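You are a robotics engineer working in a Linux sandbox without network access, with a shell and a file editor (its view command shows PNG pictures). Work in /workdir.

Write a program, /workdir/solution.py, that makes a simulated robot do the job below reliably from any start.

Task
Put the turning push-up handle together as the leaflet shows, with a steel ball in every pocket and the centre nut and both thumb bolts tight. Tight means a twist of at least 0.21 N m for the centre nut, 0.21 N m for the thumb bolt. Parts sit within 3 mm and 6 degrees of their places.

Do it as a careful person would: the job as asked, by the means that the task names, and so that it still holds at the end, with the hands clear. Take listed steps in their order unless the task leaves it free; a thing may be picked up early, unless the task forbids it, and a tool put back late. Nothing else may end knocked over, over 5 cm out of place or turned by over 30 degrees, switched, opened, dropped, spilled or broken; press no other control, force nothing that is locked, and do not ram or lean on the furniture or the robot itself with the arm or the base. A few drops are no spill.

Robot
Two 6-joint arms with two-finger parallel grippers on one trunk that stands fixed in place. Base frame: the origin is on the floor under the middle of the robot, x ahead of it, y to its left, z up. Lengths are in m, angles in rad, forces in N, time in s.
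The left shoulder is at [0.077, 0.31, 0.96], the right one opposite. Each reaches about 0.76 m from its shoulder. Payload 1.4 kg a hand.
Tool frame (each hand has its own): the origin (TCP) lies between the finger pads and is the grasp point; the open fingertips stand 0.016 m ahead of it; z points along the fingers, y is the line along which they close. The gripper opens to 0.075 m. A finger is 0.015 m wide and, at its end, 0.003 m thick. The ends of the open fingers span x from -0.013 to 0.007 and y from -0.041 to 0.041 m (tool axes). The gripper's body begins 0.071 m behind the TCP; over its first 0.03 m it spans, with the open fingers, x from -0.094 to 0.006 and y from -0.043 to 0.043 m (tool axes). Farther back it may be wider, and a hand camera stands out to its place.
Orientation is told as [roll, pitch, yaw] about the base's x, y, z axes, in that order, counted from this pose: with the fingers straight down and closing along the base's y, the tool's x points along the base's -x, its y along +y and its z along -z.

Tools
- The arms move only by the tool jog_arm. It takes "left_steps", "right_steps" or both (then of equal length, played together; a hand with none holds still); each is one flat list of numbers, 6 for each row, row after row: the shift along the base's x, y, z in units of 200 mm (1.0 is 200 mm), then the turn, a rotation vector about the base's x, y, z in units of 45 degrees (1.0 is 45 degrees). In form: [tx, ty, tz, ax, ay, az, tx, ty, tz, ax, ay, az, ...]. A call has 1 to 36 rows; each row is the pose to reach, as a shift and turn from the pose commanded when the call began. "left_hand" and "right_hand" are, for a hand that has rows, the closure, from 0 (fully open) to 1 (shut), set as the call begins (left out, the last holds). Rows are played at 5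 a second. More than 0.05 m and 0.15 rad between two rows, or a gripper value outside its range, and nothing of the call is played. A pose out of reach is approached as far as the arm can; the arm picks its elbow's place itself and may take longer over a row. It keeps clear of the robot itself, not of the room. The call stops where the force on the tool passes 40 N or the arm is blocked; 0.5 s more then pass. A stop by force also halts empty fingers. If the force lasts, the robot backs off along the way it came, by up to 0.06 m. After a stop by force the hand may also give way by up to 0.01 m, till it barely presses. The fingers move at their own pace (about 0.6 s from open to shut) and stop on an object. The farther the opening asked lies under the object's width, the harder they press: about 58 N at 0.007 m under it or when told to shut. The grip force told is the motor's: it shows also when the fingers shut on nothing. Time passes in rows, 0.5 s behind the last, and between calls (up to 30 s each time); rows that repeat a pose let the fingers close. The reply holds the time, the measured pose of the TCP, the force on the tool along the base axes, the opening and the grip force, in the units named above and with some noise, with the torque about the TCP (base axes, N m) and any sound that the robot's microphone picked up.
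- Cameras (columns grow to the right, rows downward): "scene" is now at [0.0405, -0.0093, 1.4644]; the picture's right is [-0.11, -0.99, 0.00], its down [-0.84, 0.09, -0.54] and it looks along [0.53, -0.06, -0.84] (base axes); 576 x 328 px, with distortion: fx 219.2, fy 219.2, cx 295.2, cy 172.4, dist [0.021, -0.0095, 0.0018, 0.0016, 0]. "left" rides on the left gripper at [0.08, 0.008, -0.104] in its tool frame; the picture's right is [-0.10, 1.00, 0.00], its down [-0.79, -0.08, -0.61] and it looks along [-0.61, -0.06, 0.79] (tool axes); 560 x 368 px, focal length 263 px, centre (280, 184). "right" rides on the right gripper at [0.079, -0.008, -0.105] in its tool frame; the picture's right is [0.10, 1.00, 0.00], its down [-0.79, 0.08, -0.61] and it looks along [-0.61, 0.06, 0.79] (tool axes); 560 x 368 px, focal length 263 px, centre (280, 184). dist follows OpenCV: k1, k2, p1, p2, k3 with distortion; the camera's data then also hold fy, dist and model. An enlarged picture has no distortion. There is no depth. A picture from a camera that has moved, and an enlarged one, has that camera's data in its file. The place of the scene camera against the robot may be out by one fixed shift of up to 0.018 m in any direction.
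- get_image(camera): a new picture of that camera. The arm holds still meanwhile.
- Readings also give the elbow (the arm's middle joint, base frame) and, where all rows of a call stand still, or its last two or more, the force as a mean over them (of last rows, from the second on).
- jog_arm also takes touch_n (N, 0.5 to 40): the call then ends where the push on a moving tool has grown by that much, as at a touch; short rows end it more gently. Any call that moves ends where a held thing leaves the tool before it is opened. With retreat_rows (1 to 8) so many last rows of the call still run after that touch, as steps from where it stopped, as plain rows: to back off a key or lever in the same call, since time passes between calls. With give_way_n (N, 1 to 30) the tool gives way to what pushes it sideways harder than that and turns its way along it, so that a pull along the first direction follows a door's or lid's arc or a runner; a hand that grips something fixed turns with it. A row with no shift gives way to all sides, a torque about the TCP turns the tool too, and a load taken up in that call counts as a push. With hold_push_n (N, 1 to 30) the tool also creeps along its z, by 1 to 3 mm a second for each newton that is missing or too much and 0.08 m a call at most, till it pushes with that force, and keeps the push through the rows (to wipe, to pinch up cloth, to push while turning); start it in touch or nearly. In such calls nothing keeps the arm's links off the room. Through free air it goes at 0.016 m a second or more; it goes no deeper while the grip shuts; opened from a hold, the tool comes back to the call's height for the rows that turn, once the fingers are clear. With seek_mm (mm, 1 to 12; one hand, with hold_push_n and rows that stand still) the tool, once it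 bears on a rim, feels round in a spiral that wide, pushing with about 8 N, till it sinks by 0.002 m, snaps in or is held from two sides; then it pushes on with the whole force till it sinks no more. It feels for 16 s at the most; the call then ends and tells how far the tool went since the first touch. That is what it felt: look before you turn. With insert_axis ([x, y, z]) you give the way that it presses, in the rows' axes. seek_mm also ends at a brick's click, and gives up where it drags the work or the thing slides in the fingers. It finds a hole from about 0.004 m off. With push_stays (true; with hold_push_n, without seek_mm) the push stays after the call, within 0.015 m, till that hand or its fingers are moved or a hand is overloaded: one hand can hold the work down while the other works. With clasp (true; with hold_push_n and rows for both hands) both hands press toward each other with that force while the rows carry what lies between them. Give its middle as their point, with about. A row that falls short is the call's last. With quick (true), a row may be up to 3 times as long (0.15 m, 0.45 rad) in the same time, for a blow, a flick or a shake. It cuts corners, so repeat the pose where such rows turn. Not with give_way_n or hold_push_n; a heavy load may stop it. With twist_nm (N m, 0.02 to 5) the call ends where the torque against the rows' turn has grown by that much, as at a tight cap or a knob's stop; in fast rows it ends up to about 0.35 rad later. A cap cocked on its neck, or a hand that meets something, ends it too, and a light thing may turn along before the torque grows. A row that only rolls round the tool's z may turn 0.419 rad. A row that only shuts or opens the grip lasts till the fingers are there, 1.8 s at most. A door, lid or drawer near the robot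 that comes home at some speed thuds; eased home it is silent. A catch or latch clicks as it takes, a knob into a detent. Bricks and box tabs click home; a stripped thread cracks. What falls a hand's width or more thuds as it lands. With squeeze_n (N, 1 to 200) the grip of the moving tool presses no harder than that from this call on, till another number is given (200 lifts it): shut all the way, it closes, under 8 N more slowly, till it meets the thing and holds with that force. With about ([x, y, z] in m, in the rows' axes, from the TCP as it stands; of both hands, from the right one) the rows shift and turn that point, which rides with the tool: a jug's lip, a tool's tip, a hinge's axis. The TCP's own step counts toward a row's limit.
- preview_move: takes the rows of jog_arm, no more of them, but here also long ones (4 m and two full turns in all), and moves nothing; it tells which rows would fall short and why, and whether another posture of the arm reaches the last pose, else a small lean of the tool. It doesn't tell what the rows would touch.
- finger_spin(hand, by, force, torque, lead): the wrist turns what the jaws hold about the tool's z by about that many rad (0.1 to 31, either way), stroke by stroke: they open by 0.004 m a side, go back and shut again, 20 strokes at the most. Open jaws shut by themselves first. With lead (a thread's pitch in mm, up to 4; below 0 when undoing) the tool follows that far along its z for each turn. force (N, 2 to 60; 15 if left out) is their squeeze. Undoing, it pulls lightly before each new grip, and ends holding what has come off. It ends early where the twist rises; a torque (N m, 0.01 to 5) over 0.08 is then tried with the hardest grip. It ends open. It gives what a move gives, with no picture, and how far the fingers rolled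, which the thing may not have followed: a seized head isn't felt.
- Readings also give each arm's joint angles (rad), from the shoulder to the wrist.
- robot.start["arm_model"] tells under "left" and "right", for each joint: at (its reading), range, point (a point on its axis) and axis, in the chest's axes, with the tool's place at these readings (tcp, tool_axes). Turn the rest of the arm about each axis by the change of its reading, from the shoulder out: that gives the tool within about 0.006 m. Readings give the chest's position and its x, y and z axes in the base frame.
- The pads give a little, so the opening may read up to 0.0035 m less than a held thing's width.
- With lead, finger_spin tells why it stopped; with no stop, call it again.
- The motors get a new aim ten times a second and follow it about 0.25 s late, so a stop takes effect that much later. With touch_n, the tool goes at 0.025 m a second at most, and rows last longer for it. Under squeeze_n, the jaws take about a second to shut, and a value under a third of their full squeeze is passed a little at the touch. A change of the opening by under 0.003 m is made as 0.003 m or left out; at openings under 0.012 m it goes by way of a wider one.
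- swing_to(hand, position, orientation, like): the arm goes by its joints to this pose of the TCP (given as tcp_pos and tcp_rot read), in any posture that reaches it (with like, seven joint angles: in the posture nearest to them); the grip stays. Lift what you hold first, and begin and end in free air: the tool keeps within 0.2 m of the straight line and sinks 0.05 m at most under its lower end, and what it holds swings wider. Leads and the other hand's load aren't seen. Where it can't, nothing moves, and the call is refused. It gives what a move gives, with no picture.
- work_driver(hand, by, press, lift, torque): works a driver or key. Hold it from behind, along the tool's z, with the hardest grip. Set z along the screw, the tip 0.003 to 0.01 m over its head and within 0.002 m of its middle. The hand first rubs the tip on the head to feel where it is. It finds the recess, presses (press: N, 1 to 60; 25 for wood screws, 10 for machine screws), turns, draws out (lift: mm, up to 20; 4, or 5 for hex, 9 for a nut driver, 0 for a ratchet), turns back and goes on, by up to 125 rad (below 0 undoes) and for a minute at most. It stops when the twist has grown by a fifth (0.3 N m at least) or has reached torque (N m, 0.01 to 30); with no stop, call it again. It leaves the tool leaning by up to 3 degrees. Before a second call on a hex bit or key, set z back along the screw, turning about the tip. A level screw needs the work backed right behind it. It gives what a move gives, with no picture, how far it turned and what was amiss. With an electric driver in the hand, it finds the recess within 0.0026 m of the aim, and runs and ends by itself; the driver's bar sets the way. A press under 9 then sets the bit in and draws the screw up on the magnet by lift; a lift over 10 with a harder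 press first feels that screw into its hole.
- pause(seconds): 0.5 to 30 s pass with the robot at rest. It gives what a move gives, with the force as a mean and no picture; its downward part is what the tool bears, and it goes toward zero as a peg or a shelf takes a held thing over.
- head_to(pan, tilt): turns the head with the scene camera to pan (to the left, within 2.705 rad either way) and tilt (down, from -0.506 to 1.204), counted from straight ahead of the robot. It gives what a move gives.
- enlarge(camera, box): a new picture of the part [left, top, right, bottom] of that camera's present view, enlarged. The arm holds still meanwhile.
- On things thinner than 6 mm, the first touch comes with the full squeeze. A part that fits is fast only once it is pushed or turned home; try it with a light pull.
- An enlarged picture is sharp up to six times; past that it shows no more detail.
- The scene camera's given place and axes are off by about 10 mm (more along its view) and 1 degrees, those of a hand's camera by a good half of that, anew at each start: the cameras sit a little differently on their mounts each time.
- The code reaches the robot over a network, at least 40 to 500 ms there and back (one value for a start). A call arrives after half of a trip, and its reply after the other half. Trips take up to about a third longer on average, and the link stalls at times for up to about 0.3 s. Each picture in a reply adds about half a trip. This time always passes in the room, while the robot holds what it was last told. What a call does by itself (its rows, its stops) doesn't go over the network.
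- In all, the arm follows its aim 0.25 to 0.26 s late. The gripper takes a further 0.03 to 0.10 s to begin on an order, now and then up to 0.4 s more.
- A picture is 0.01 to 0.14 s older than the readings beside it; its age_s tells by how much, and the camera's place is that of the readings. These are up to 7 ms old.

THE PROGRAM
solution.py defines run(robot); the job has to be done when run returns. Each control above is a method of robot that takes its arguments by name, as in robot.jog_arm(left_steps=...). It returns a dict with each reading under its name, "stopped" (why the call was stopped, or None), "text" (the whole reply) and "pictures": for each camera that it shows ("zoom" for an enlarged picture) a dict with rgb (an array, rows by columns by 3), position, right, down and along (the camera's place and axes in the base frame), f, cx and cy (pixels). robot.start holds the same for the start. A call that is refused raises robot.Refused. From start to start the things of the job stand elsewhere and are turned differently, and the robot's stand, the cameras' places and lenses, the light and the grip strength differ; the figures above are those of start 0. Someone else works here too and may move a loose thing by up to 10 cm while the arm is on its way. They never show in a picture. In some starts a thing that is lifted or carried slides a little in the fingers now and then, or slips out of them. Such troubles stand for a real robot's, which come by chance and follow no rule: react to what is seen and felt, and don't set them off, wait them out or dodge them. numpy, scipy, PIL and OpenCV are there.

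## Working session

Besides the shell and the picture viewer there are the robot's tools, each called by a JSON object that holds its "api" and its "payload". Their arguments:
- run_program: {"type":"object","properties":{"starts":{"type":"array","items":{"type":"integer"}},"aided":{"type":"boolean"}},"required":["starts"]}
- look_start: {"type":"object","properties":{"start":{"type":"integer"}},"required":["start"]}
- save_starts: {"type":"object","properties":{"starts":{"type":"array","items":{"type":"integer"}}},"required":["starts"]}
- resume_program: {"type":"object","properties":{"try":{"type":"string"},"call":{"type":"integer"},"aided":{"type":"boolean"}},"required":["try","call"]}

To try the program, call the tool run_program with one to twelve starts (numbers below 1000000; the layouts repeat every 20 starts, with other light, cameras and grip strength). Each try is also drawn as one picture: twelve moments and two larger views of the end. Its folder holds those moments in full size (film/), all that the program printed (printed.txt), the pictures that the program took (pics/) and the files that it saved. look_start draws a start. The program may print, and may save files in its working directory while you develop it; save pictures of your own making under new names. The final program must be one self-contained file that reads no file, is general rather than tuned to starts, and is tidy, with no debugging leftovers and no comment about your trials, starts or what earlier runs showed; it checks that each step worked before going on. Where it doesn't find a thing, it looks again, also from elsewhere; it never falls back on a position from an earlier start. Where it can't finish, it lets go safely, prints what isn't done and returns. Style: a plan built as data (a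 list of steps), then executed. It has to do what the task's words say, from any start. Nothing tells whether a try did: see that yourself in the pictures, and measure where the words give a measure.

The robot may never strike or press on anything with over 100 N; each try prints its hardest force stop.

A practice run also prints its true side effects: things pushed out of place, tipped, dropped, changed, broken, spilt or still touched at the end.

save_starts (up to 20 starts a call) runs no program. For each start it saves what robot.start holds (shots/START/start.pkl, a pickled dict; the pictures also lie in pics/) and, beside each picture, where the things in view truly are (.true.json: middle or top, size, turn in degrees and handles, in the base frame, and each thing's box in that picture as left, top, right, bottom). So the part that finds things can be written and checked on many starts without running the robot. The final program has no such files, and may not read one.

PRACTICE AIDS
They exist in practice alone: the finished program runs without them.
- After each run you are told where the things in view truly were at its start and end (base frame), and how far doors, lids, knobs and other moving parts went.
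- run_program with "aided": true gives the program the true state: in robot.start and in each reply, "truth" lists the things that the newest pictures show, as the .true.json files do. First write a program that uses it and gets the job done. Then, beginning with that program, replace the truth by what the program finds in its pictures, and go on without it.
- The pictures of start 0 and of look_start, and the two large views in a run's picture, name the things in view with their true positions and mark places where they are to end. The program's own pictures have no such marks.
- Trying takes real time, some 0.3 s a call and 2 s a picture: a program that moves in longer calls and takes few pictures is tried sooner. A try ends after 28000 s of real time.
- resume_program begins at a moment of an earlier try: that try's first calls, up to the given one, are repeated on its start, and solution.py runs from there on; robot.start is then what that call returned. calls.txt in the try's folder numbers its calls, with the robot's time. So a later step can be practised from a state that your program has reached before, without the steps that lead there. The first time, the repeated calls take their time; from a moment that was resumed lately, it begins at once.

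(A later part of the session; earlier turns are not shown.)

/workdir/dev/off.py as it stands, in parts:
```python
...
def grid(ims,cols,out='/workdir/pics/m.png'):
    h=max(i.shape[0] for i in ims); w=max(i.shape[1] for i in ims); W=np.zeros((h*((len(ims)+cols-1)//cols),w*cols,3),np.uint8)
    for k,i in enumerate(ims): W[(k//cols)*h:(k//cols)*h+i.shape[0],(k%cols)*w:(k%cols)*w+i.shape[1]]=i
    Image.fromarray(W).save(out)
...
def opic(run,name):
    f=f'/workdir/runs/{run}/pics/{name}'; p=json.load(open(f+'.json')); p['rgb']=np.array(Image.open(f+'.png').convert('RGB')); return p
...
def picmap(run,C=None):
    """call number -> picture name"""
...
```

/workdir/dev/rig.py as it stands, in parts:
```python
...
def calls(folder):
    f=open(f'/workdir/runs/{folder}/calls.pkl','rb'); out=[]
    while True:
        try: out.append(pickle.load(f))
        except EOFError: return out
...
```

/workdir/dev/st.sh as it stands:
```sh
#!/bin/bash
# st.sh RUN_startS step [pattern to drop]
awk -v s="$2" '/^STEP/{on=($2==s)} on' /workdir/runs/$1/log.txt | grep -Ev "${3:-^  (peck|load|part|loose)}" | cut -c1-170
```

```bash
cd /workdir; for a in "3 18" "4 18" "10 18" "13 18" "2 18" "3 20" "4 20"; do set -- $a; echo "== $1 $2"; dev/st.sh 051_start$1 $2 '^  (peck|load|part|loose)|^   !' | awk '/stroke/{s=s" "$3"/"$(NF-1); next} /wrench/{w=w" "$3; next} {print} END{print "  strokes",s; print "  wrench",w}' | cut -c1-420; done
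```

```text
== 3 18
STEP 18 tighten the first bolt @call 731 t=1581
 stance left 0.55 0 [ 90. -30.]
  TRUTH base[0,0,27] bush[0,0,25] disc[-1,1,41] bar[-3,1,108] upright[33,43,75] upright[-37,-42,75] nut[0,0,46] bolt[34,44,86]
  strokes  119/0.07 119/0.1 120/0.08 119/0.13 120/0.1 120/0.06 119/0.05 119/0.08 120/0.07 119/0.06 97/0.02 20/0.01 119/0.11 15/-0.03
  wrench  -0.11 -0.03 0.01 0.02 -0.04 -0.03 -0.07 -0.05 -0.06 -0.13 0.01 0.07 0.12 0.14 0.14 0.22 0.23 0.29 0.28 0.29 0.37 0.4
== 4 18
STEP 18 tighten the first bolt @call 767 t=1581
 stance right 0.58 25 [110. -10.]
  TRUTH base[0,0,27] bush[1,0,25] disc[1,0,41] bar[3,0,108] upright[42,38,75] upright[-38,-38,75] nut[0,0,46] bolt[-39,-38,86]
  strokes  120/0.14 120/0.1 120/0.06 119/0.11 120/0.17 120/0.05 120/0.11 120/0.03 119/0.19 120/0.1 120/0.08 113/-0.01
  wrench  -0.14 0.04 0.01 -0.02 0.06 0.06 0.05 0.14 0.17 0.18 0.22 0.18 0.26 0.27 0.33 0.38 0.34
== 10 18
STEP 18 tighten the first bolt @call 749 t=1679
 stance right 0.6 12 [120.   0.]
  TRUTH base[0,0,27] bush[0,0,25] disc[1,0,41] bar[3,1,108] upright[26,51,75] upright[-22,-49,75] nut[0,0,46] bolt[-23,-49,86]
  strokes  119/0.18 120/0.07 119/0.16 120/0.09 120/0.06 117/0.0 20/0.04 120/0.08 120/0.09 120/0.07 108/-0.06 20/0.02 102/-0.03 20/0.03 107/-0.04
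  wrench  -0.07 -0.04 -0.07 -0.06 -0.08 -0.03 -0.04 -0.05 -0.05 -0.08 -0.03 -0.02 -0.04 -0.03 -0.08 -0.04 -0.03 -0.04 -0.04 -0.07 -0.11 -0.04 -0.05 -0.02 -0.07 -0.05 -0.01 -0.07 -0.01 0.05 0.06 0.07 0.09 0.14 0.2 0.18 0.18 0.23 0.23 0.24 0.28 0.32 0.34 0.34 0.39
== 13 18
STEP 18 tighten the first bolt @call 760 t=1563
 stance left 1.09 12 [ 50. -70.]
tighten the first bolt: the handle's bar isn't where it was
  survey base [0.466 0.042 0.752] weak {} missing [] built 14
 stance right 1.44 40 [70. 10.]
  TRUTH base[0,0,27] bush[0,0,25] disc[0,0,41] bar[-3,0,108] upright[43,32,75] upright[-46,-32,75] nut[0,0,46] bolt[44,33,86]
  strokes  119/0.04 120/0.09 60/-0.06 20/0.02 63/0.04 20/0.01 59/0.0 20/-0.02 120/0.1 66/-0.02 20/0.08 68/0.09 20/0.05 80/0.01 20/0.05 59/0.04 20/0.05 65/0.01 20/0.05 70/0.04 20/0.03 57/0.03 20/-0.0 31/-0.01 20/0.02 62/0.03 20/0.01 56/0.04 20/0.08 63/-0.05 20/0.02
  wrench  0.0 -0.02 0.01 -0.01 -0.01 -0.04 0.0 0.02 0.06 -0.05 0.0 -0.03 -0.05 -0.02 -0.01 -0.02 -0.01 0.03 -0.07 -0.0 -0.02 0.01 -0.03 -0.04 0.03 0.01 -0.0 -0.04 -0.04 -0.06 -0.04 -0.05 0.0 -0.04 -0.08 -0.05 -0.07 -0.04 -0.0 -0.04 0.03 -0.01 -0.03 -0.03 0.0 -0.1 -0.04 -0.06 -0.06 -0.07 -0.06 -0.06 -0.07 -0.03 -0.08 -0.02 -0.04 -0.06 -0.03 -0.03 -0.02 -0.0 -0.01 -0.02 -0.06 -0.02 -0.01 -0.06 -0.01 -0.01 -0.02 -0.02 -
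== 2 18
STEP 18 tighten the first bolt @call 800 t=1701
 stance left 0.9 12 [ 60. -60.]
  TRUTH base[0,0,27] bush[-1,1,25] disc[-1,1,41] bar[-3,2,108] upright[45,31,75] upright[-48,-28,76] nut[0,0,46] bolt[45,31,86]
  strokes  119/0.09 120/0.1 119/0.07 88/0.01 21/0.04 88/-0.0 20/0.05 119/0.04 119/0.08 90/0.02 20/0.04 105/0.01 19/-0.01 77/0.06 20/-0.08 69/0.05 20/0.01 94/-0.03 20/-0.05 76/-0.03
  wrench  -0.05 -0.08 -0.03 -0.03 -0.04 -0.03 -0.05 -0.06 -0.02 -0.05 -0.08 -0.05 -0.04 -0.05 -0.04 -0.07 -0.01 -0.05 -0.02 -0.05 -0.01 -0.05 -0.03 -0.03 -0.03 -0.0 -0.05 -0.06 -0.03 -0.06 -0.02 -0.02 -0.01 -0.07 -0.03 -0.03 -0.1 -0.04 -0.02 -0.05 -0.05 -0.02 -0.05 -0.07 -0.08 -0.06 -0.04 -0.02 -0.03 -0.04 -0.04 -0.02 -0.01 -0.02 -0.04 0.02 -0.03 -0.01 -0.04 -0.03 -0.04 -0.03 -0.02 -0.01 -0.01 0.0 0.01 0.01 0.0 0.01 
== 3 20
STEP 20 tighten the second bolt @call 904 t=2206
 stance right 0.38 12 [110. -10.]
  TRUTH base[0,0,27] bush[0,0,25] disc[0,0,41] bar[-2,0,108] upright[41,35,76] upright[-43,-36,75] nut[0,0,46] bolt[-42,-36,88] bolt[42,36,86]
  strokes  119/0.04 120/0.07 120/0.06 119/0.08 120/0.04 119/0.14 119/0.08 49/-0.01
  wrench  -0.09 -0.0 0.05 0.08 0.06 0.02 0.03 0.06 0.07 0.12 0.08 0.1 0.14 0.23 0.26 0.34 0.33 0.33 0.31 0.32 0.37 0.33 0.41
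== 4 20
STEP 20 tighten the second bolt @call 936 t=2126
 stance left 0.93 12 [ 60. -60.]
  TRUTH base[0,0,27] bush[0,-1,25] disc[0,0,41] bar[1,0,108] upright[47,30,75] upright[-46,-29,76] nut[0,0,46] bolt[46,29,88] bolt[-47,-29,86]
  strokes  119/0.06 119/0.08 119/0.02 78/-0.01 19/-0.02 119/0.11 74/-0.03 20/0.07 120/0.06 106/-0.08
  wrench  -0.06 -0.0 -0.01 0.03 0.01 0.0 -0.04 -0.01 0.01 -0.04 -0.04 0.02 -0.04 -0.04 -0.02 -0.05 -0.03 -0.02 -0.05 0.08 0.09 0.14 0.11 0.13 0.13 0.08 0.12 0.12 0.17 0.28 0.2 0.21 0.18 0.28 0.31 0.29 0.28 0.32 0.35 0.35 0.25 0.36 0.39 0.39
```

```bash
cd /workdir; cat > /tmp/a.py <<'EOF'
exec(open('dev/off.py').read())
ims=[]
for run in ('051_start3','051_start4','051_start13','051_start1'):
    C=calls(run); PM=picmap(run,C); n=max(PM)
    print(run,[{k:v for k,v in t.items() if k not in ('box','size','handles')} for t in C[n][2]['truth'] if t['name'] in ('thumb bolt','grip bar','upright')])
    ims.append(opic(run,PM[n])['rgb'])
grid(ims,2)
EOF
python /tmp/a.py | tr -d "' " | cut -c1-600
```

```text
051_start3[{name:gripbar,centre:[0.364,0.132,0.848],yaw:-139.0,tilt:0,foot_top_z:[0.831,0.865]},{name:upright,centre:[0.407,0.167,0.816],yaw:-16.0,tilt:0,foot_top_z:[0.785,0.846]},{name:upright,centre:[0.323,0.096,0.815],yaw:-174.0,tilt:0,foot_top_z:[0.785,0.846]},{name:thumbbolt,centre:[0.324,0.096,0.828],yaw:122.0,tilt:0,foot_top_z:[0.782,0.873]},{name:thumbbolt,centre:[0.408,0.168,0.826],yaw:-115.0,tilt:0,foot_top_z:[0.781,0.872]}]
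051_start4[{name:gripbar,centre:[0.459,0.079,0.848],yaw:32.0,tilt:0,foot_top_z:[0.831,0.865]},{name:upright,centre:[0.505,0.109,0.815],yaw:36.0,tilt:0,foot_top_z:[0.785,0.846]},{name:upright,centre:[0.412,0.05,0.816],yaw:144.0,tilt:0,foot_top_z:[0.785,0.846]},{name:thumbbolt,centre:[0.504,0.108,0.828],yaw:-103.0,tilt:0,foot_top_z:[0.782,0.873]},{name:thumbbolt,centre:[0.411,0.05,0.826],yaw:123.0,tilt:0,foot_top_z:[0.781,0.872]}]
051_start13[{name:gripbar,centre:[0.467,0.046,0.848],yaw:-155.0,tilt:0,foot_top_z:[0.831,0.864]},{name:upright,centre:[0.518,0.07,0.815],yaw:47.0,tilt:0,foot_top_z:[0.785,0.846]},{name:upright,centre:[0.419,0.023,0.815],yaw:137.0,tilt:0,foot_top_z:[0.785,0.846]},{name:thumbbolt,centre:[0.419,0.022,0.828],yaw:-4.0,tilt:0,foot_top_z:[0.782,0.873]},{name:thumbbolt,centre:[0.518,0.07,0.826],yaw:-123.0,tilt:0,foot_top_z:[0.78,0.872]}]
051_start1[{name:gripbar,centre:[0.472,0.017,0.848],yaw:-135.0,tilt:0,foot_top_z:[0.831,0.864]},{name:upright,centre:[0.433,-0.021,0.815],yaw:-84.0,tilt:0,foot_top_z:[0.785,0.846]},{name:upright,centre:[0.512,0.055,0.815],yaw:-144.0,tilt:0,foot_top_z:[0.785,0.846]},{name:thumbbolt,centre:[0.512,0.055,0.826],yaw:122.0,tilt:0,foot_top_z:[0.78,0.872]},{name:thumbbolt,centre:[0.432,-0.022,0.826],yaw:-122.0,tilt:0,foot_top_z:[0.78,0.872]}]
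```

View /workdir/pics/m.png

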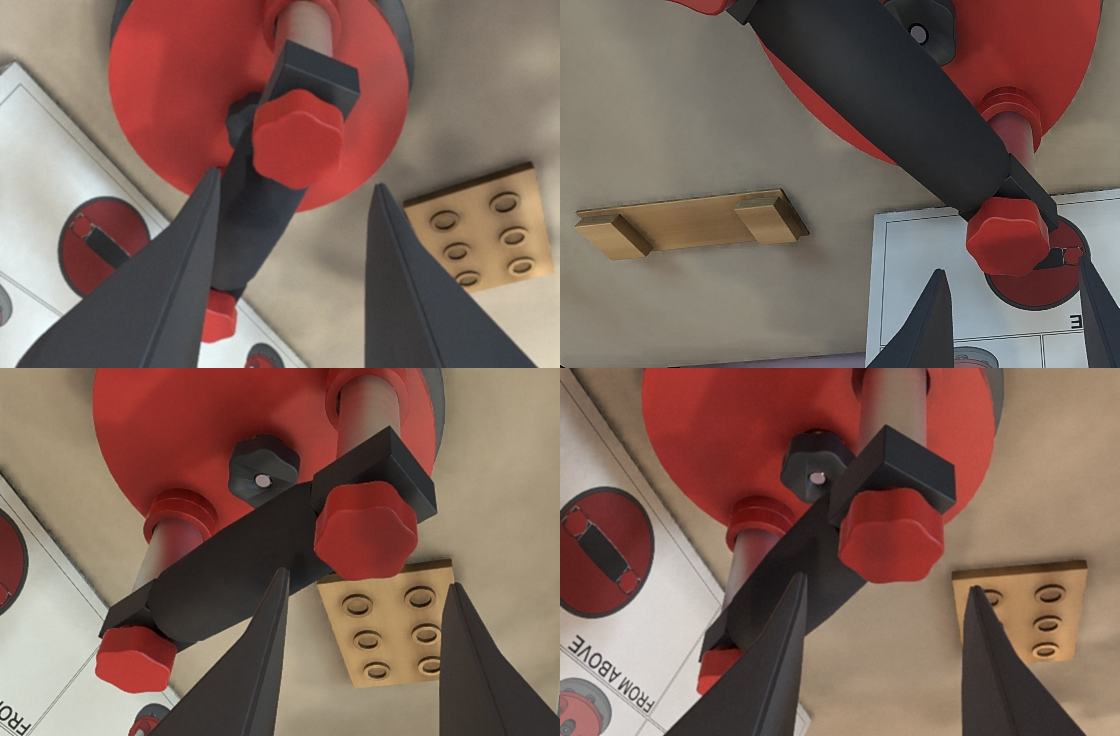

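```bash
cd /workdir; for s in 1 2 3 4 5 6 8 9 10 11 13; do echo "== $s"; for st in 16 17 18 19 20; do dev/st.sh 051_start$s $st '^  (peck|load|part|loose)|^   !' | awk -v st=$st '/stroke/{t+=$3;n++} /stance/{z=$2" p"$4} /TRUTH/{T=$0} END{gsub(/base[^ ]* |bush[^ ]* |nut[^ ]*|  TRUTH|upright|disc/,"",T); if(st==16||n) printf "  %s %s turns %.1f (%d) %s\n",st,z,t/360,n,T}'; done; done
```

```text
== 1
  16  turns 0.0 (0)  [-1,0,41] bar[-2,1,108] [-24,-50,75] [20,52,75] 
  18 left p20 turns 4.0 (25)  [-2,0,41] bar[-2,1,108] [-34,-44,75] [30,45,75]  bolt[31,45,86]
  20 right p20 turns 4.0 (15)  [0,0,41] bar[0,0,108] [-39,-38,75] [40,38,75]  bolt[40,38,86] bolt[-40,-39,86]
== 2
  16  turns 0.0 (0)  [-1,1,41] bar[-2,1,108] [39,38,75] [-42,-36,75] 
  18 left p12 turns 4.0 (20)  [-1,1,41] bar[-3,2,108] [45,31,75] [-48,-28,76]  bolt[45,31,86]
  20 right p12 turns 2.6 (10)  [0,1,41] bar[-1,0,108] [51,20,75] [-52,-19,75]  bolt[-51,-19,87] bolt[52,20,86]
== 3
  16  turns 0.0 (0)  [-1,1,41] bar[-2,0,108] [28,47,75] [-31,-46,75] 
  18 left p0 turns 4.0 (14)  [-1,1,41] bar[-3,1,108] [33,43,75] [-37,-42,75]  bolt[34,44,86]
  20 right p12 turns 2.5 (8)  [0,0,41] bar[-2,0,108] [41,35,76] [-43,-36,75]  bolt[-42,-36,88] bolt[42,36,86]
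== 4
  16  turns 0.0 (0)  [1,-1,41] bar[-1,0,108] [34,43,75] [-33,-44,75] 
  18 right p25 turns 4.0 (12)  [1,0,41] bar[3,0,108] [42,38,75] [-38,-38,75]  bolt[-39,-38,86]
  20 left p12 turns 2.5 (10)  [0,0,41] bar[1,0,108] [47,30,75] [-46,-29,76]  bolt[46,29,88] bolt[-47,-29,86]
== 5
  16  turns 0.0 (0)  [0,0,41] bar[0,2,108] [-36,-41,75] [37,43,75] 
  18 left p12 turns 4.0 (26)  [0,1,41] bar[0,2,108] [-44,-31,76] [45,33,75]  bolt[44,33,86]
  20 left p0 turns 4.0 (15)  [1,-1,41] bar[1,-1,108] [-53,-5,75] [56,1,75]  bolt[-54,-4,86] bolt[56,2,86]
== 6
  16  turns 0.0 (0)  [0,1,41] bar[-1,0,108] [36,-41,75] [-38,41,75] 
  18 left p25 turns 4.0 (26)  [0,0,41] bar[-1,0,108] [33,-44,75] [-34,43,75]  bolt[-33,44,86]
  20 right p20 turns 4.1 (32)  [1,1,41] bar[1,1,108] [-2,-54,75] [4,56,75]  bolt[-3,-54,86] bolt[5,56,86]
== 8
  16  turns 0.0 (0)  [-1,0,41] bar[-2,-1,108] [20,50,75] [-22,-51,75] 
  18 left p12 turns 4.1 (28)  [1,0,41] bar[2,1,108] [35,44,75] [-32,-43,75]  bolt[-33,-44,86]
== 9
  16  turns 0.0 (0)  [0,0,41] bar[-1,1,108] [-33,44,75] [32,-44,75] 
  18 left p25 turns 4.1 (26)  [0,-1,41] bar[-1,-1,108] [-27,48,75] [24,-50,75]  bolt[-26,48,86]
  20 right p12 turns 4.1 (23)  [1,0,41] bar[0,0,108] [-9,54,75] [9,-54,75]  bolt[10,-54,86] bolt[-9,54,86]
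== 10
  16  turns 0.0 (0)  [0,0,41] bar[-1,-2,108] [7,53,75] [-7,-55,75] 
  18 right p12 turns 4.0 (15)  [1,0,41] bar[3,1,108] [26,51,75] [-22,-49,75]  bolt[-23,-49,86]
  20 right p30 turns 2.5 (17)  [0,0,41] bar[2,1,108] [34,45,75] [-32,-43,75]  bolt[34,44,88] bolt[-33,-43,86]
== 11
  16  turns 0.0 (0)  [-1,1,41] bar[-1,2,108] [-48,-28,75] [47,30,75] 
  18 left p35 turns 4.2 (26)  [-1,2,42]t1 [48,28,75]t1  bolt[49,27,86]t1
== 13
  16  turns 0.0 (0)  [0,0,41] bar[-1,-1,108] [30,45,75] [-30,-47,75] 
  18 right p40 turns 4.2 (31)  [0,0,41] bar[-3,0,108] [43,32,75] [-46,-32,75]  bolt[44,33,86]
  20 right p12 turns 2.6 (11)  [0,-1,41] bar[-2,-1,108] [49,23,75] [-50,-24,75]  bolt[-50,-25,88] bolt[49,23,86]
```

```bash
cd /workdir; ls; wc -l src/*; cat src/l_steps.py
```

```text
dev
pics
runs
shots
snap
solution.py
src
start0
   169 src/a_geometry.py
   137 src/b_shapes.py
   189 src/c_parts.py
   167 src/d_fit.py
   178 src/e_arm.py
   109 src/f_room.py
   125 src/g_calibrate.py
   213 src/h_grasp.py
    64 src/i_feel.py
   292 src/j_survey.py
   370 src/k_bench.py
   391 src/l_steps.py
    62 src/m_plan.py
  2466 total
# ---------------------------------------------------------------- the steps of the job

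ORIGIN = np.zeros(3)


def calibrate_arms(bench):
    """Calibrates both arms on the base, then sets the head's camera by them."""
    base = bench.handle["base"]
    seen = base.pose
    for k, arm in enumerate(sorted(bench.arms, key=lambda arm: norm(shoulder(arm.hand) - base.middle))):
        bench.park(arm)
        calibrate(bench.room, arm, base, fixed=k > 0)
    bench.head_error = base.pose @ inv(seen) @ bench.head_error
    measured = base.middle
    bench.survey()
    if norm((base.middle - measured)[:2]) > 0.004:
        bench.head_error = seen @ inv(shifted(base.pose, measured - base.middle)) @ bench.head_error
        raise Trouble("the base was moved meanwhile")


def hover(bench, arm, place, height, part):
    """Brings the load over its place and measures both. `place` gives that place as the handle now stands."""
    bench.see_load(arm)
    bench.room.travel(arm, shifted(bench.tool_for(arm, place()), height * EZ))
    bench.see_load(arm)
    bench.see_handle(arm, part)
    look_dev(bench, arm, part, place())  # DEV


def feel_in(bench, arm, place, depth, part):
    """Sets the load into a close fit, whose mouth it touches at `place`; it is in once it is seen `depth` below that.
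    A picture leaves the distance along its line of sight in doubt; one taken in touch with the mouth settles that."""
    feeler = Feeler(arm, bench.tool_for(arm, place()), place()[:3, 3])
    for count, sunk in enumerate(feeler.pecks(70)):
        note("  peck", count, mm(feeler.landing()))  # DEV
        if count % 7 and abs(sunk) < 0.0014:
            continue
        if sunk > 0.002 and depth > 0.003:
            feeler.push_on(0.006)
        bench.see_load(arm)
        bench.see_handle(arm, part)
        look_dev(bench, arm, part, place())  # DEV
        height = (arm.held - place())[2, 3]
        if height < -depth:
            return
        if height > 0.006:
            break
        sight = unit(place()[:3, 3] - (arm.tool @ arm.mount)[:3, 3])
        mouth = shifted(place(), sight * height * sight[2] / (sight[2] ** 2 + 0.05))
        mouth[2, 3] = arm.held[2, 3]
        feeler.expect(bench.tool_for(arm, mouth), mouth[:3, 3])
    raise Trouble(f"the {arm.load.kind.name} doesn't go in")


def fit_ball(bench, name):
    def pocket():
        return bench.pocket(name[1])

    arm = bench.fetch(BALL, alike(BALL, pocket()), 0.03)
    hover(bench, arm, pocket, 0.025, bench.handle["base"])
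    tool = arm.way.target @ arm.way.grasp
    arm.come_to(shifted(tool, 0.002 * EZ + (pocket() - tool @ arm.grip)[:3, 3]))
    bench.let_go(arm, pocket(), name, 0.009)


def count_balls(bench):
    """Looks into all pockets at once, and fills any that is empty."""
    for _ in POCKETS:
        bench.survey()
        if not bench.empty_pockets():
            return
        fit_ball(bench, ("ball", bench.empty_pockets()[0]))
    raise Trouble("a pocket stays empty")


def fit_bush(bench, name):
    base = bench.handle["base"]

    def at(height):
        return shifted(base.pose, height * EZ)

    arm = bench.fetch(BUSH, alike(BUSH, at(PLATE_TOP)), 0.06)
    hover(bench, arm, lambda: at(STUD_TOP), 0.018, base)
    feel_in(bench, arm, lambda: at(STUD_STEP), 0.005, base)
    lower(arm, bench.tool_for(arm, at(PLATE_TOP + 0.002)))
    bench.let_go(arm, at(PLATE_TOP), name, back=EZ)


def lower(arm, T):
    """Lowers the load, which its fit guides, to the height that it has with the tool at T."""
    for _ in range(3):
        lacking = (arm.tool - T)[2, 3]
        if lacking < 0.0015:
            return
        arm.follow(spaced(arm.goal, shifted(arm.goal, -min(lacking, (arm.goal - T)[2, 3] + 0.012) * EZ), 0.002))


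def foresight(bench, disc):
    """How hard the later steps would be with the disc at this pose."""
    room, total = bench.room, 0.0
    bar = Thing(BAR, shifted(disc, (BAR_SEAT - DISC_SEAT) * EZ))
    tools = (alike(BAR, bar.pose)[:2, None] @ pinches(BAR, ORIGIN, 0.0325, 0.008, (0,), range(-30, 41, 10)).tools).reshape(-1, 4, 4)
    arm = min(bench.arms, key=lambda arm: sum(norm(shoulder(arm.hand) - thing.middle) for thing in bench.loose(BAR)))
    total += min(4.0, (strain(arm, tools) + crowding(room.clearance(arm, tools, 0.04))).min())
    for side in (1, -1):
        hole = shifted(bar.pose, side * SOCKET_X * bar.axis)
        stance = best_stance(room, bench.arms, hole[:3, 3] + 0.02 * EZ, 0.0045, 0.04, (), (120, 60))
        total += min(stance.cost, 6.0) if stance else 8.0
    return total


def fit_disc(bench, name):
    if bench.empty_pockets():
        count_balls(bench)
    base = bench.handle["base"]

    def at(height):
        return shifted(base.pose, height * EZ)

    targets = alike(DISC, at(DISC_SEAT))
    prices = np.tile([foresight(bench, T) for T in targets[:18]], 2)
    note("  prices", prices[:18].round(1))  # DEV
    arm = bench.fetch(DISC, targets, 0.05, prices - prices.min())
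    hover(bench, arm, lambda: at(STUD_TOP), 0.016, base)
    feel_in(bench, arm, lambda: at(STUD_STEP), 0.0019, base)
    arm.press(arm.tool, 3.0, arm.held[:3, 3])
    place = standing(base.pose[:2, 3], heading(arm.held[:3, 0]), arm.held[2, 3])
    arm.relax()
    bench.let_go(arm, place, name)


def press_disc(bench):
    """Pushes the disc home with a fingertip on each side of the stud."""
    base, disc = bench.handle["base"], bench.handle["disc"]
    gap = 0.026
    for force in (22, 28, 32):
        stance = best_stance(bench.room, bench.arms, disc.pose[:3, 3] + 0.011 * EZ, 0, gap, [base, bench.handle["bush"]], (0,))
        if not stance:
            raise Trouble("the disc's middle is out of reach")
        arm, yaw = stance.arm, stance.yaws[0]

        def top():
            return apply(disc.pose, 0.008 * EZ)

        def tool(height):
            return stance.tool(yaw, top() + (height + 0.006 * np.sin(stance.pitch)) * EZ, 0)

        bench.park(arm)
        arm.open_to(gap)
        bench.room.travel(arm, tool(0.035))
        bench.see_handle(arm, disc)
        arm.come_to(tool(0.003))
        for share in np.linspace(0.15, 1, 7):
            level = shifted(tool(0), (arm.tool - tool(0))[2, 3] * EZ)
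            arm.press(level, share * force, top(), 3)
            note("  press", round(share * force), mm(offset(tool(0), arm.tool)), arm.force)  # DEV
        arm.relax()
        arm.back_off(0.035)
        bench.see_handle(arm, disc)
        found = bench.measure(arm, base)
        height = (disc.pose - found.pose)[2, 3]
        note("  disc height", mm(height))  # DEV
        base.pose = shifted(disc.pose @ inv(pose(disc.pose[:3, :3])) @ pose(base.pose[:3, :3]), -DISC_SEAT * EZ)
        if found.quality > base.kind.clear and height < DISC_SEAT + 0.0025:
            return
    raise Trouble("the disc doesn't go home")


def start_nut(bench, name):
    base, disc = bench.handle["base"], bench.handle["disc"]

    def at(height):
        return shifted(base.pose, height * EZ)

    arm = bench.fetch(NUT, alike(NUT, at(STUD_TOP - 0.008)), 0.04)
    hover(bench, arm, lambda: at(STUD_TOP), 0.022, disc)
    feel_in(bench, arm, lambda: at(STUD_TOP), 0.0045, disc)
    lower(arm, bench.tool_for(arm, at(STUD_TOP - 0.008)))
    place = standing(base.pose[:2, 3], heading(arm.held[:3, 0]), at(STUD_TOP - 0.008)[2, 3])
    arm.relax()
    bench.let_go(arm, place, name)


UPRIGHT_WAY = [  # rows, then tilt (degrees), shift inward, height, push inward and push down at their end
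    (0, 9, -0.003, 0.004, 0, 0), (6, 9, -0.003, -0.001, 0, 0.7), (12, 9, 0.001, -0.002, 1.0, 1.5),
    (14, 0, 0, -0.005, 0.3, 2.0), (8, 0, 0, -0.0085, 0, 3.0), (4, 0, 0, -0.0085, 0, 0.5)]


def fit_upright(bench, name):
    """Sets the upright's foot tilted into the socket's mouth, draws it against the rim and rights it."""
    disc = bench.handle["disc"]

    def at(height):
        return disc.pose @ pose(p=(name[1] * SOCKET_X, 0, height))

    arm = bench.fetch(UPRIGHT, alike(UPRIGHT, at(SOCKET_FLOOR)), 0.045)
    for attempt in range(4):
        hover(bench, arm, lambda: at(SOCKET_TOP), 0.022, disc)
        level, mouth = bench.tool_for(arm, at(SOCKET_TOP)), at(SOCKET_TOP)[:3, 3]
        inward = rz((0, 0, 0.5, -0.5)[attempt]) @ unit((shoulder(arm.hand) - mouth) * (1, 1, 0))

        def tilted(angle, along, height):
            return shifted(turned(level, angle * DEG * np.cross(EZ, inward), mouth), along * inward + height * EZ)

        arm.line(tilted(9, -0.003, 0.016), 0.005)
        arm.come_to(tilted(*UPRIGHT_WAY[0][1:4]))
        keys = np.vstack([np.linspace(a[1:], b[1:], b[0] + 1)[1:] for a, b in zip(UPRIGHT_WAY, UPRIGHT_WAY[1:])])
        lag = arm.lag()
        arm.play([arm.bearing(tilted(*key[:3]), key[3] * inward - key[4] * EZ, mouth) + lag for key in keys])
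        note("  foot", mm((arm.held - at(SOCKET_FLOOR))[:3, 3]), round(tilt(arm.held) / DEG, 1))  # DEV
        if (arm.held - at(SOCKET_FLOOR))[2, 3] < 0.003:
            bench.let_go(arm, at(SOCKET_FLOOR), name)
            return
        arm.relax()
        arm.back_off(0.025)
    raise Trouble("the upright doesn't go into its socket")


UPRIGHT_PAIR = Shape().join(UPRIGHT.shape, (SOCKET_X, 0, 0)).join(UPRIGHT.shape, (-SOCKET_X, 0, 0))


def see_uprights(bench, arm, over):
    """Measures the uprights from both sides of the held bar, whose tool pose over them is `over`."""
    disc, uprights = bench.handle["disc"], [bench.handle["upright", side] for side in (1, -1)]
    points, views = np.vstack([apply(part.pose, skin(UPRIGHT)) for part in uprights]), []
    across = unit(over[:3, 1] * (1, 1, 0))
    for aside in (0.033, -0.033):
        poses = np.array([shifted(over, share * aside * across + 0.005 * EZ) for share in (1, 0.7, 0.4, 0)])
        free = bench.room.clearance(arm, poses, arm.gap, load=arm.load, grip=arm.grip) > 0.006
        arm.line(poses[np.argmax(free & (slack(arm.joints(poses)) > 0.04) | (np.arange(4) == 3))])
        views.append(arm.view(points, 0.01))
    pair = Thing(Kind("uprights", UPRIGHT_PAIR, [], 0.03, 0.07, 2), shifted(disc.pose, SOCKET_FLOOR * EZ))
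    prior, screens = belief((0.003, 0.003, 0.002), (0.003, 0.003, 0.02)), bench.room.screens(pair, uprights)
    found = best_fit(views, UPRIGHT_PAIR, pair.pose, prior, screens, enough=0.75)
    note("  pair", round(found.quality, 2), found.count, mm(offset(pair.pose, found.pose)))  # DEV
    if found.quality < UPRIGHT.clear:
        raise Trouble("the uprights aren't where they were")
    bench.move_handle(disc, shifted(found.pose, -SOCKET_FLOOR * EZ))
    arm.line(over)


def fit_bar(bench, name):
    """Feels one end of the bar onto its spigot, and then, if it hasn't followed, swings the other end onto its own."""
    disc = bench.handle["disc"]

    def at(height):
        T = shifted(disc.pose, (BAR_SEAT - DISC_SEAT + height) * EZ)
        return min(alike(BAR, T), key=lambda other: norm(offset(other, arm.way.target)[3:]))

    def slope():
        return abs(arm.held[2, 0])

    arm = bench.fetch(BAR, alike(BAR, shifted(disc.pose, (BAR_SEAT - DISC_SEAT) * EZ)), 0.04)
    spigot = SPIGOT_TOP - SHOULDER
    hover(bench, arm, lambda: at(0), 0.032, disc)
    for _ in range(5):
        see_uprights(bench, arm, bench.tool_for(arm, at(0.03)))
        arm.come_to(bench.tool_for(arm, at(0.012)))
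        arm.open_to(0, 5, squeeze_n=6)
        bench.see_load(arm)
        level, middle = bench.tool_for(arm, at(spigot)), at(spigot)[:3, 3]
        feeler = Feeler(arm, level, middle)
        for sunk in feeler.pecks(24):
            note("  peck a", mm(feeler.landing()))  # DEV
            if abs(sunk) > 0.0008:
                bench.see_load(arm)
                if slope() > 1.8 * DEG or sunk > 0.0035:
                    break
                feeler.expect(shifted(feeler.level, -sunk * EZ), middle)
        if slope() > 1.8 * DEG:
            low, high = sorted((apply(arm.held, (side * SOCKET_X, 0, 0)) for side in (1, -1)), key=lambda end: end[2])
            feeler.expect(shifted(feeler.level, feeler.landing()), high)
            for sunk in feeler.pecks(25, low, 0.003):
                note("  peck b", mm(feeler.landing()))  # DEV
                if sunk > 0.0018:
                    break
        arm.press(arm.tool, 4.0, middle)
        bench.see_load(arm)
        note("  bar", mm((arm.held - at(0))[:3, 3]), round(slope() / DEG, 1))  # DEV
        if slope() < 1.2 * DEG and (arm.held - at(0))[2, 3] < 0.002:
            arm.relax()
            bench.let_go(arm, shifted(disc.pose, (BAR_SEAT - DISC_SEAT) * EZ), name, 0.014)
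            return
        arm.play([arm.joints(shifted(level, height * EZ), True) + feeler.lag for height in np.linspace(-0.003, 0.008, 6)])
        arm.open_to(0, 3, squeeze_n=SQUEEZE[BAR])
        arm.back_off(0.017)
        bench.see_load(arm)
    raise Trouble("the bar doesn't go onto the uprights")


def start_bolt(bench, name):
    """Feeds a bolt's tip into the upright's bore and lets the bolt slide down to the thread."""
    bar = bench.handle["bar"]

    def at(height):
        return bar.pose @ pose(p=(name[1] * SOCKET_X, 0, height))

    mouth, home = SPIGOT_TOP - SHOULDER - BAR_HALF, BAR_HALF - BOLT_SHANK + 0.004
    arm = bench.fetch(BOLT, alike(BOLT, at(-0.022)), 0.05)
    hover(bench, arm, lambda: at(BAR_HALF), 0.02, bar)
    feel_in(bench, arm, lambda: at(mouth), 0.0045, bar)
    lower(arm, bench.tool_for(arm, at(-0.02)))
    arm.relax()
    bench.let_go(arm, at(home), name, 0.017, unit(0.5 * EZ - arm.tool[:3, 2] * (1, 1, 0)))


def tighten(bench, name):
    """Turns a knob down stroke by stroke till it bears, then tightens it with the hardest grip."""
    knob = bench.handle[name]
    height, depth, lead = KNOBS[knob.kind]
    gap = 0.042

    def point():
        return apply(knob.pose, height * EZ)

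    def at(yaw, rise=0.0):
        return stance.tool(yaw, point() + rise * EZ, depth)

    def look():
        seen = bench.see_handle(arm, knob).pose
        knob.pose = standing(seen[:2, 3], heading(seen[:3, 0]), seen[2, 3])

    def twist():
        return (arm.torque + np.cross(arm.tool[:3, 3] - point(), arm.force))[2]

    def grip(squeeze):
        arm.come_to(at(stance.yaws[0]), stops=(0.0,))
        arm.open_to(0, 4, squeeze_n=squeeze)
        if abs(arm.gap - 0.029) > 0.005:
            raise Trouble(f"the fingers missed the {knob.kind.name}")

    def go_back(yaws):
        arm.open_to(gap, 2)
        arm.follow([at(yaw, 0.005) for yaw in yaws[::-1]])

    stance = best_stance(bench.room, bench.arms, point(), depth, gap, [knob], (120, 60))
    if not stance:
        raise Trouble(f"the {knob.kind.name} is out of reach")
    arm, friction, press = stance.arm, [0.05], 8.0
    note(" stance", arm.hand, round(stance.cost, 2), round(stance.pitch / DEG), (stance.yaws[[0, -1]] / DEG).round())  # DEV
    bench.park(arm)
    arm.open_to(gap)
    bench.room.travel(arm, at(stance.yaws[0], 0.025))
    look()
    arm.come_to(at(stance.yaws[0], 0.006))
    total, bears = 0.0, False
    for stroke in itertools.count():
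        if total > 12 * 2 * np.pi or press > 26:
            raise Trouble(f"the {knob.kind.name} doesn't get tight")
        if stroke % 2 == 0 or bears:
            look()
        grip(200 if bears else 20)
        start = arm.tool
        if bears:
            reached = wrench_down(bench, stance, point(), press, twist, np.median(friction))
            if reached > TIGHT:
                break
            bears, press = reached > 0.12, press + 5 * (reached > 0.12)
        else:
            lag = arm.lag()
            bears = arm.play([arm.bearing(at(yaw), -1.5 * EZ, point()) + lag for yaw in stance.yaws[1:]], twist_nm=0.18)
            friction += [] if bears else [twist()]
        turn = -offset(start, arm.tool)[5]
        note("  stroke", stroke, round(turn / DEG), mm(offset(at(stance.yaws[0] - turn), arm.tool)[:3]), round(twist(), 2), arm.gap)  # DEV
        total += max(turn, 0.3)
        knob.pose = shifted(turned(knob.pose, -turn * EZ, point()), -lead * turn / (2 * np.pi) * EZ)
        go_back(stance.yaws[stance.yaws > stance.yaws[0] - turn - 0.05])
    arm.open_to(gap, 3)
    arm.back_off(0.03)
    bench.see_handle(arm, bench.handle["disc" if knob.kind is NUT else "bar"])


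TIGHT = 0.34


def wrench_down(bench, stance, point, press, twist, friction):
    """Turns a gripped knob in small steps till the twist is well over what is asked; returns the twist reached.
    The hand presses down and pushes against the turn, so that the handle stays put."""
    arm, start, twists = stance.arm, stance.arm.tool, [0.0] * 3
    lever = (point - bench.handle["base"].middle) * (1, 1, 0)
    counter = 0.8 * np.cross(EZ, lever) / (lever @ lever + 0.01 ** 2)
    for k, turn in enumerate(np.arange(0, np.ptp(stance.yaws), 2.5 * DEG)):
        now = max(np.mean(twists[-3:]), 0)
        force = (press + 12 * now) * min(1, (k + 1) / 2) * -EZ + now * counter
        arm.play([arm.bearing(turned(start, -turn * EZ, point), force, point, -now)] * 3)
        twists.append(twist() - friction)
        note("   wrench", k, round(twists[-1], 2), round(offset(start, arm.tool)[5] / DEG, 1), mm(offset(turned(start, -turn * EZ, point), arm.tool)[:3]), arm.force)  # DEV
        if np.mean(twists[-3:]) > TIGHT or k > 7 and np.mean(twists[-3:]) < 0.04 or k > 11 and np.mean(twists[-3:]) < np.mean(twists[-10:-7]) + 0.01:
            break
    arm.relax()
    return np.mean(twists[-3:])
```

```bash
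cd /workdir; cat src/m_plan.py; cat dev/mk.sh
```

```text
# ---------------------------------------------------------------- the plan

@dataclass
class Step:
    what: str
    action: callable
    fills: object = None    # the place in the handle that the step fills


PLAN = [
    Step("find the parts", Bench.survey),
    Step("calibrate the arms", calibrate_arms),
    *(Step(f"put a ball into pocket {k + 1}", fit_ball, ("ball", k)) for k in range(len(POCKETS))),
    Step("see that every pocket holds a ball", count_balls),
    Step("put the bush on the stud", fit_bush, "bush"),
    Step("put the disc on the bush", fit_disc, "disc"),
    Step("press the disc home", press_disc),
    Step("put the nut on the stud", start_nut, "nut"),
    Step("tighten the nut", functools.partial(tighten, name="nut")),
    Step("put the first upright into its socket", fit_upright, ("upright", 1)),
    Step("put the second upright into its socket", fit_upright, ("upright", -1)),
    Step("put the bar on the uprights", fit_bar, "bar"),
    Step("put the first bolt in", start_bolt, ("bolt", 1)),
    Step("tighten the first bolt", functools.partial(tighten, name=("bolt", 1))),
    Step("put the second bolt in", start_bolt, ("bolt", -1)),
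    Step("tighten the second bolt", functools.partial(tighten, name=("bolt", -1))),
    Step("take the hands away", Bench.park),
]
TRIES = 7


def carry_out(bench, step):
    """Does a step and checks it. After any trouble the hands let go, everything is looked at anew, and it begins again."""
    for attempt in range(TRIES):
        try:
            if attempt:
                bench.make_safe()
                bench.survey()
            if step.fills is None:
                step.action(bench)
            elif step.fills not in bench.handle:
                step.action(bench, step.fills)
            if bench.unchecked:
                bench.confirm()
            return True
        except Exception as trouble:
            print(f"{step.what}: {trouble}")
            if not isinstance(trouble, Trouble): print("CRASH", traceback.format_exc()[-700:])  # DEV
    return False


def run(robot):
    bench = Bench(robot)
    for index, step in enumerate(PLAN):
        if not carry_out(bench, step):
            print("Not done: " + "; ".join(left.what for left in PLAN[index:]))
            try:
                bench.make_safe()
            except Exception as trouble:
                print(f"while letting go: {trouble}")
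            return
    print("The handle is put together.")
#!/bin/bash
# usage: mk.sh 'resume,upto args'  -> snapshot of src + solution stub
n=$(date +%d%H%M%S); cp -r /workdir/src /workdir/snap/$n
cat > /workdir/solution.py <<F
SRC='/workdir/snap/$n'
exec(open('/workdir/dev/rig.py').read())
$2
def run(robot): dev_run(robot,$1)
F
```

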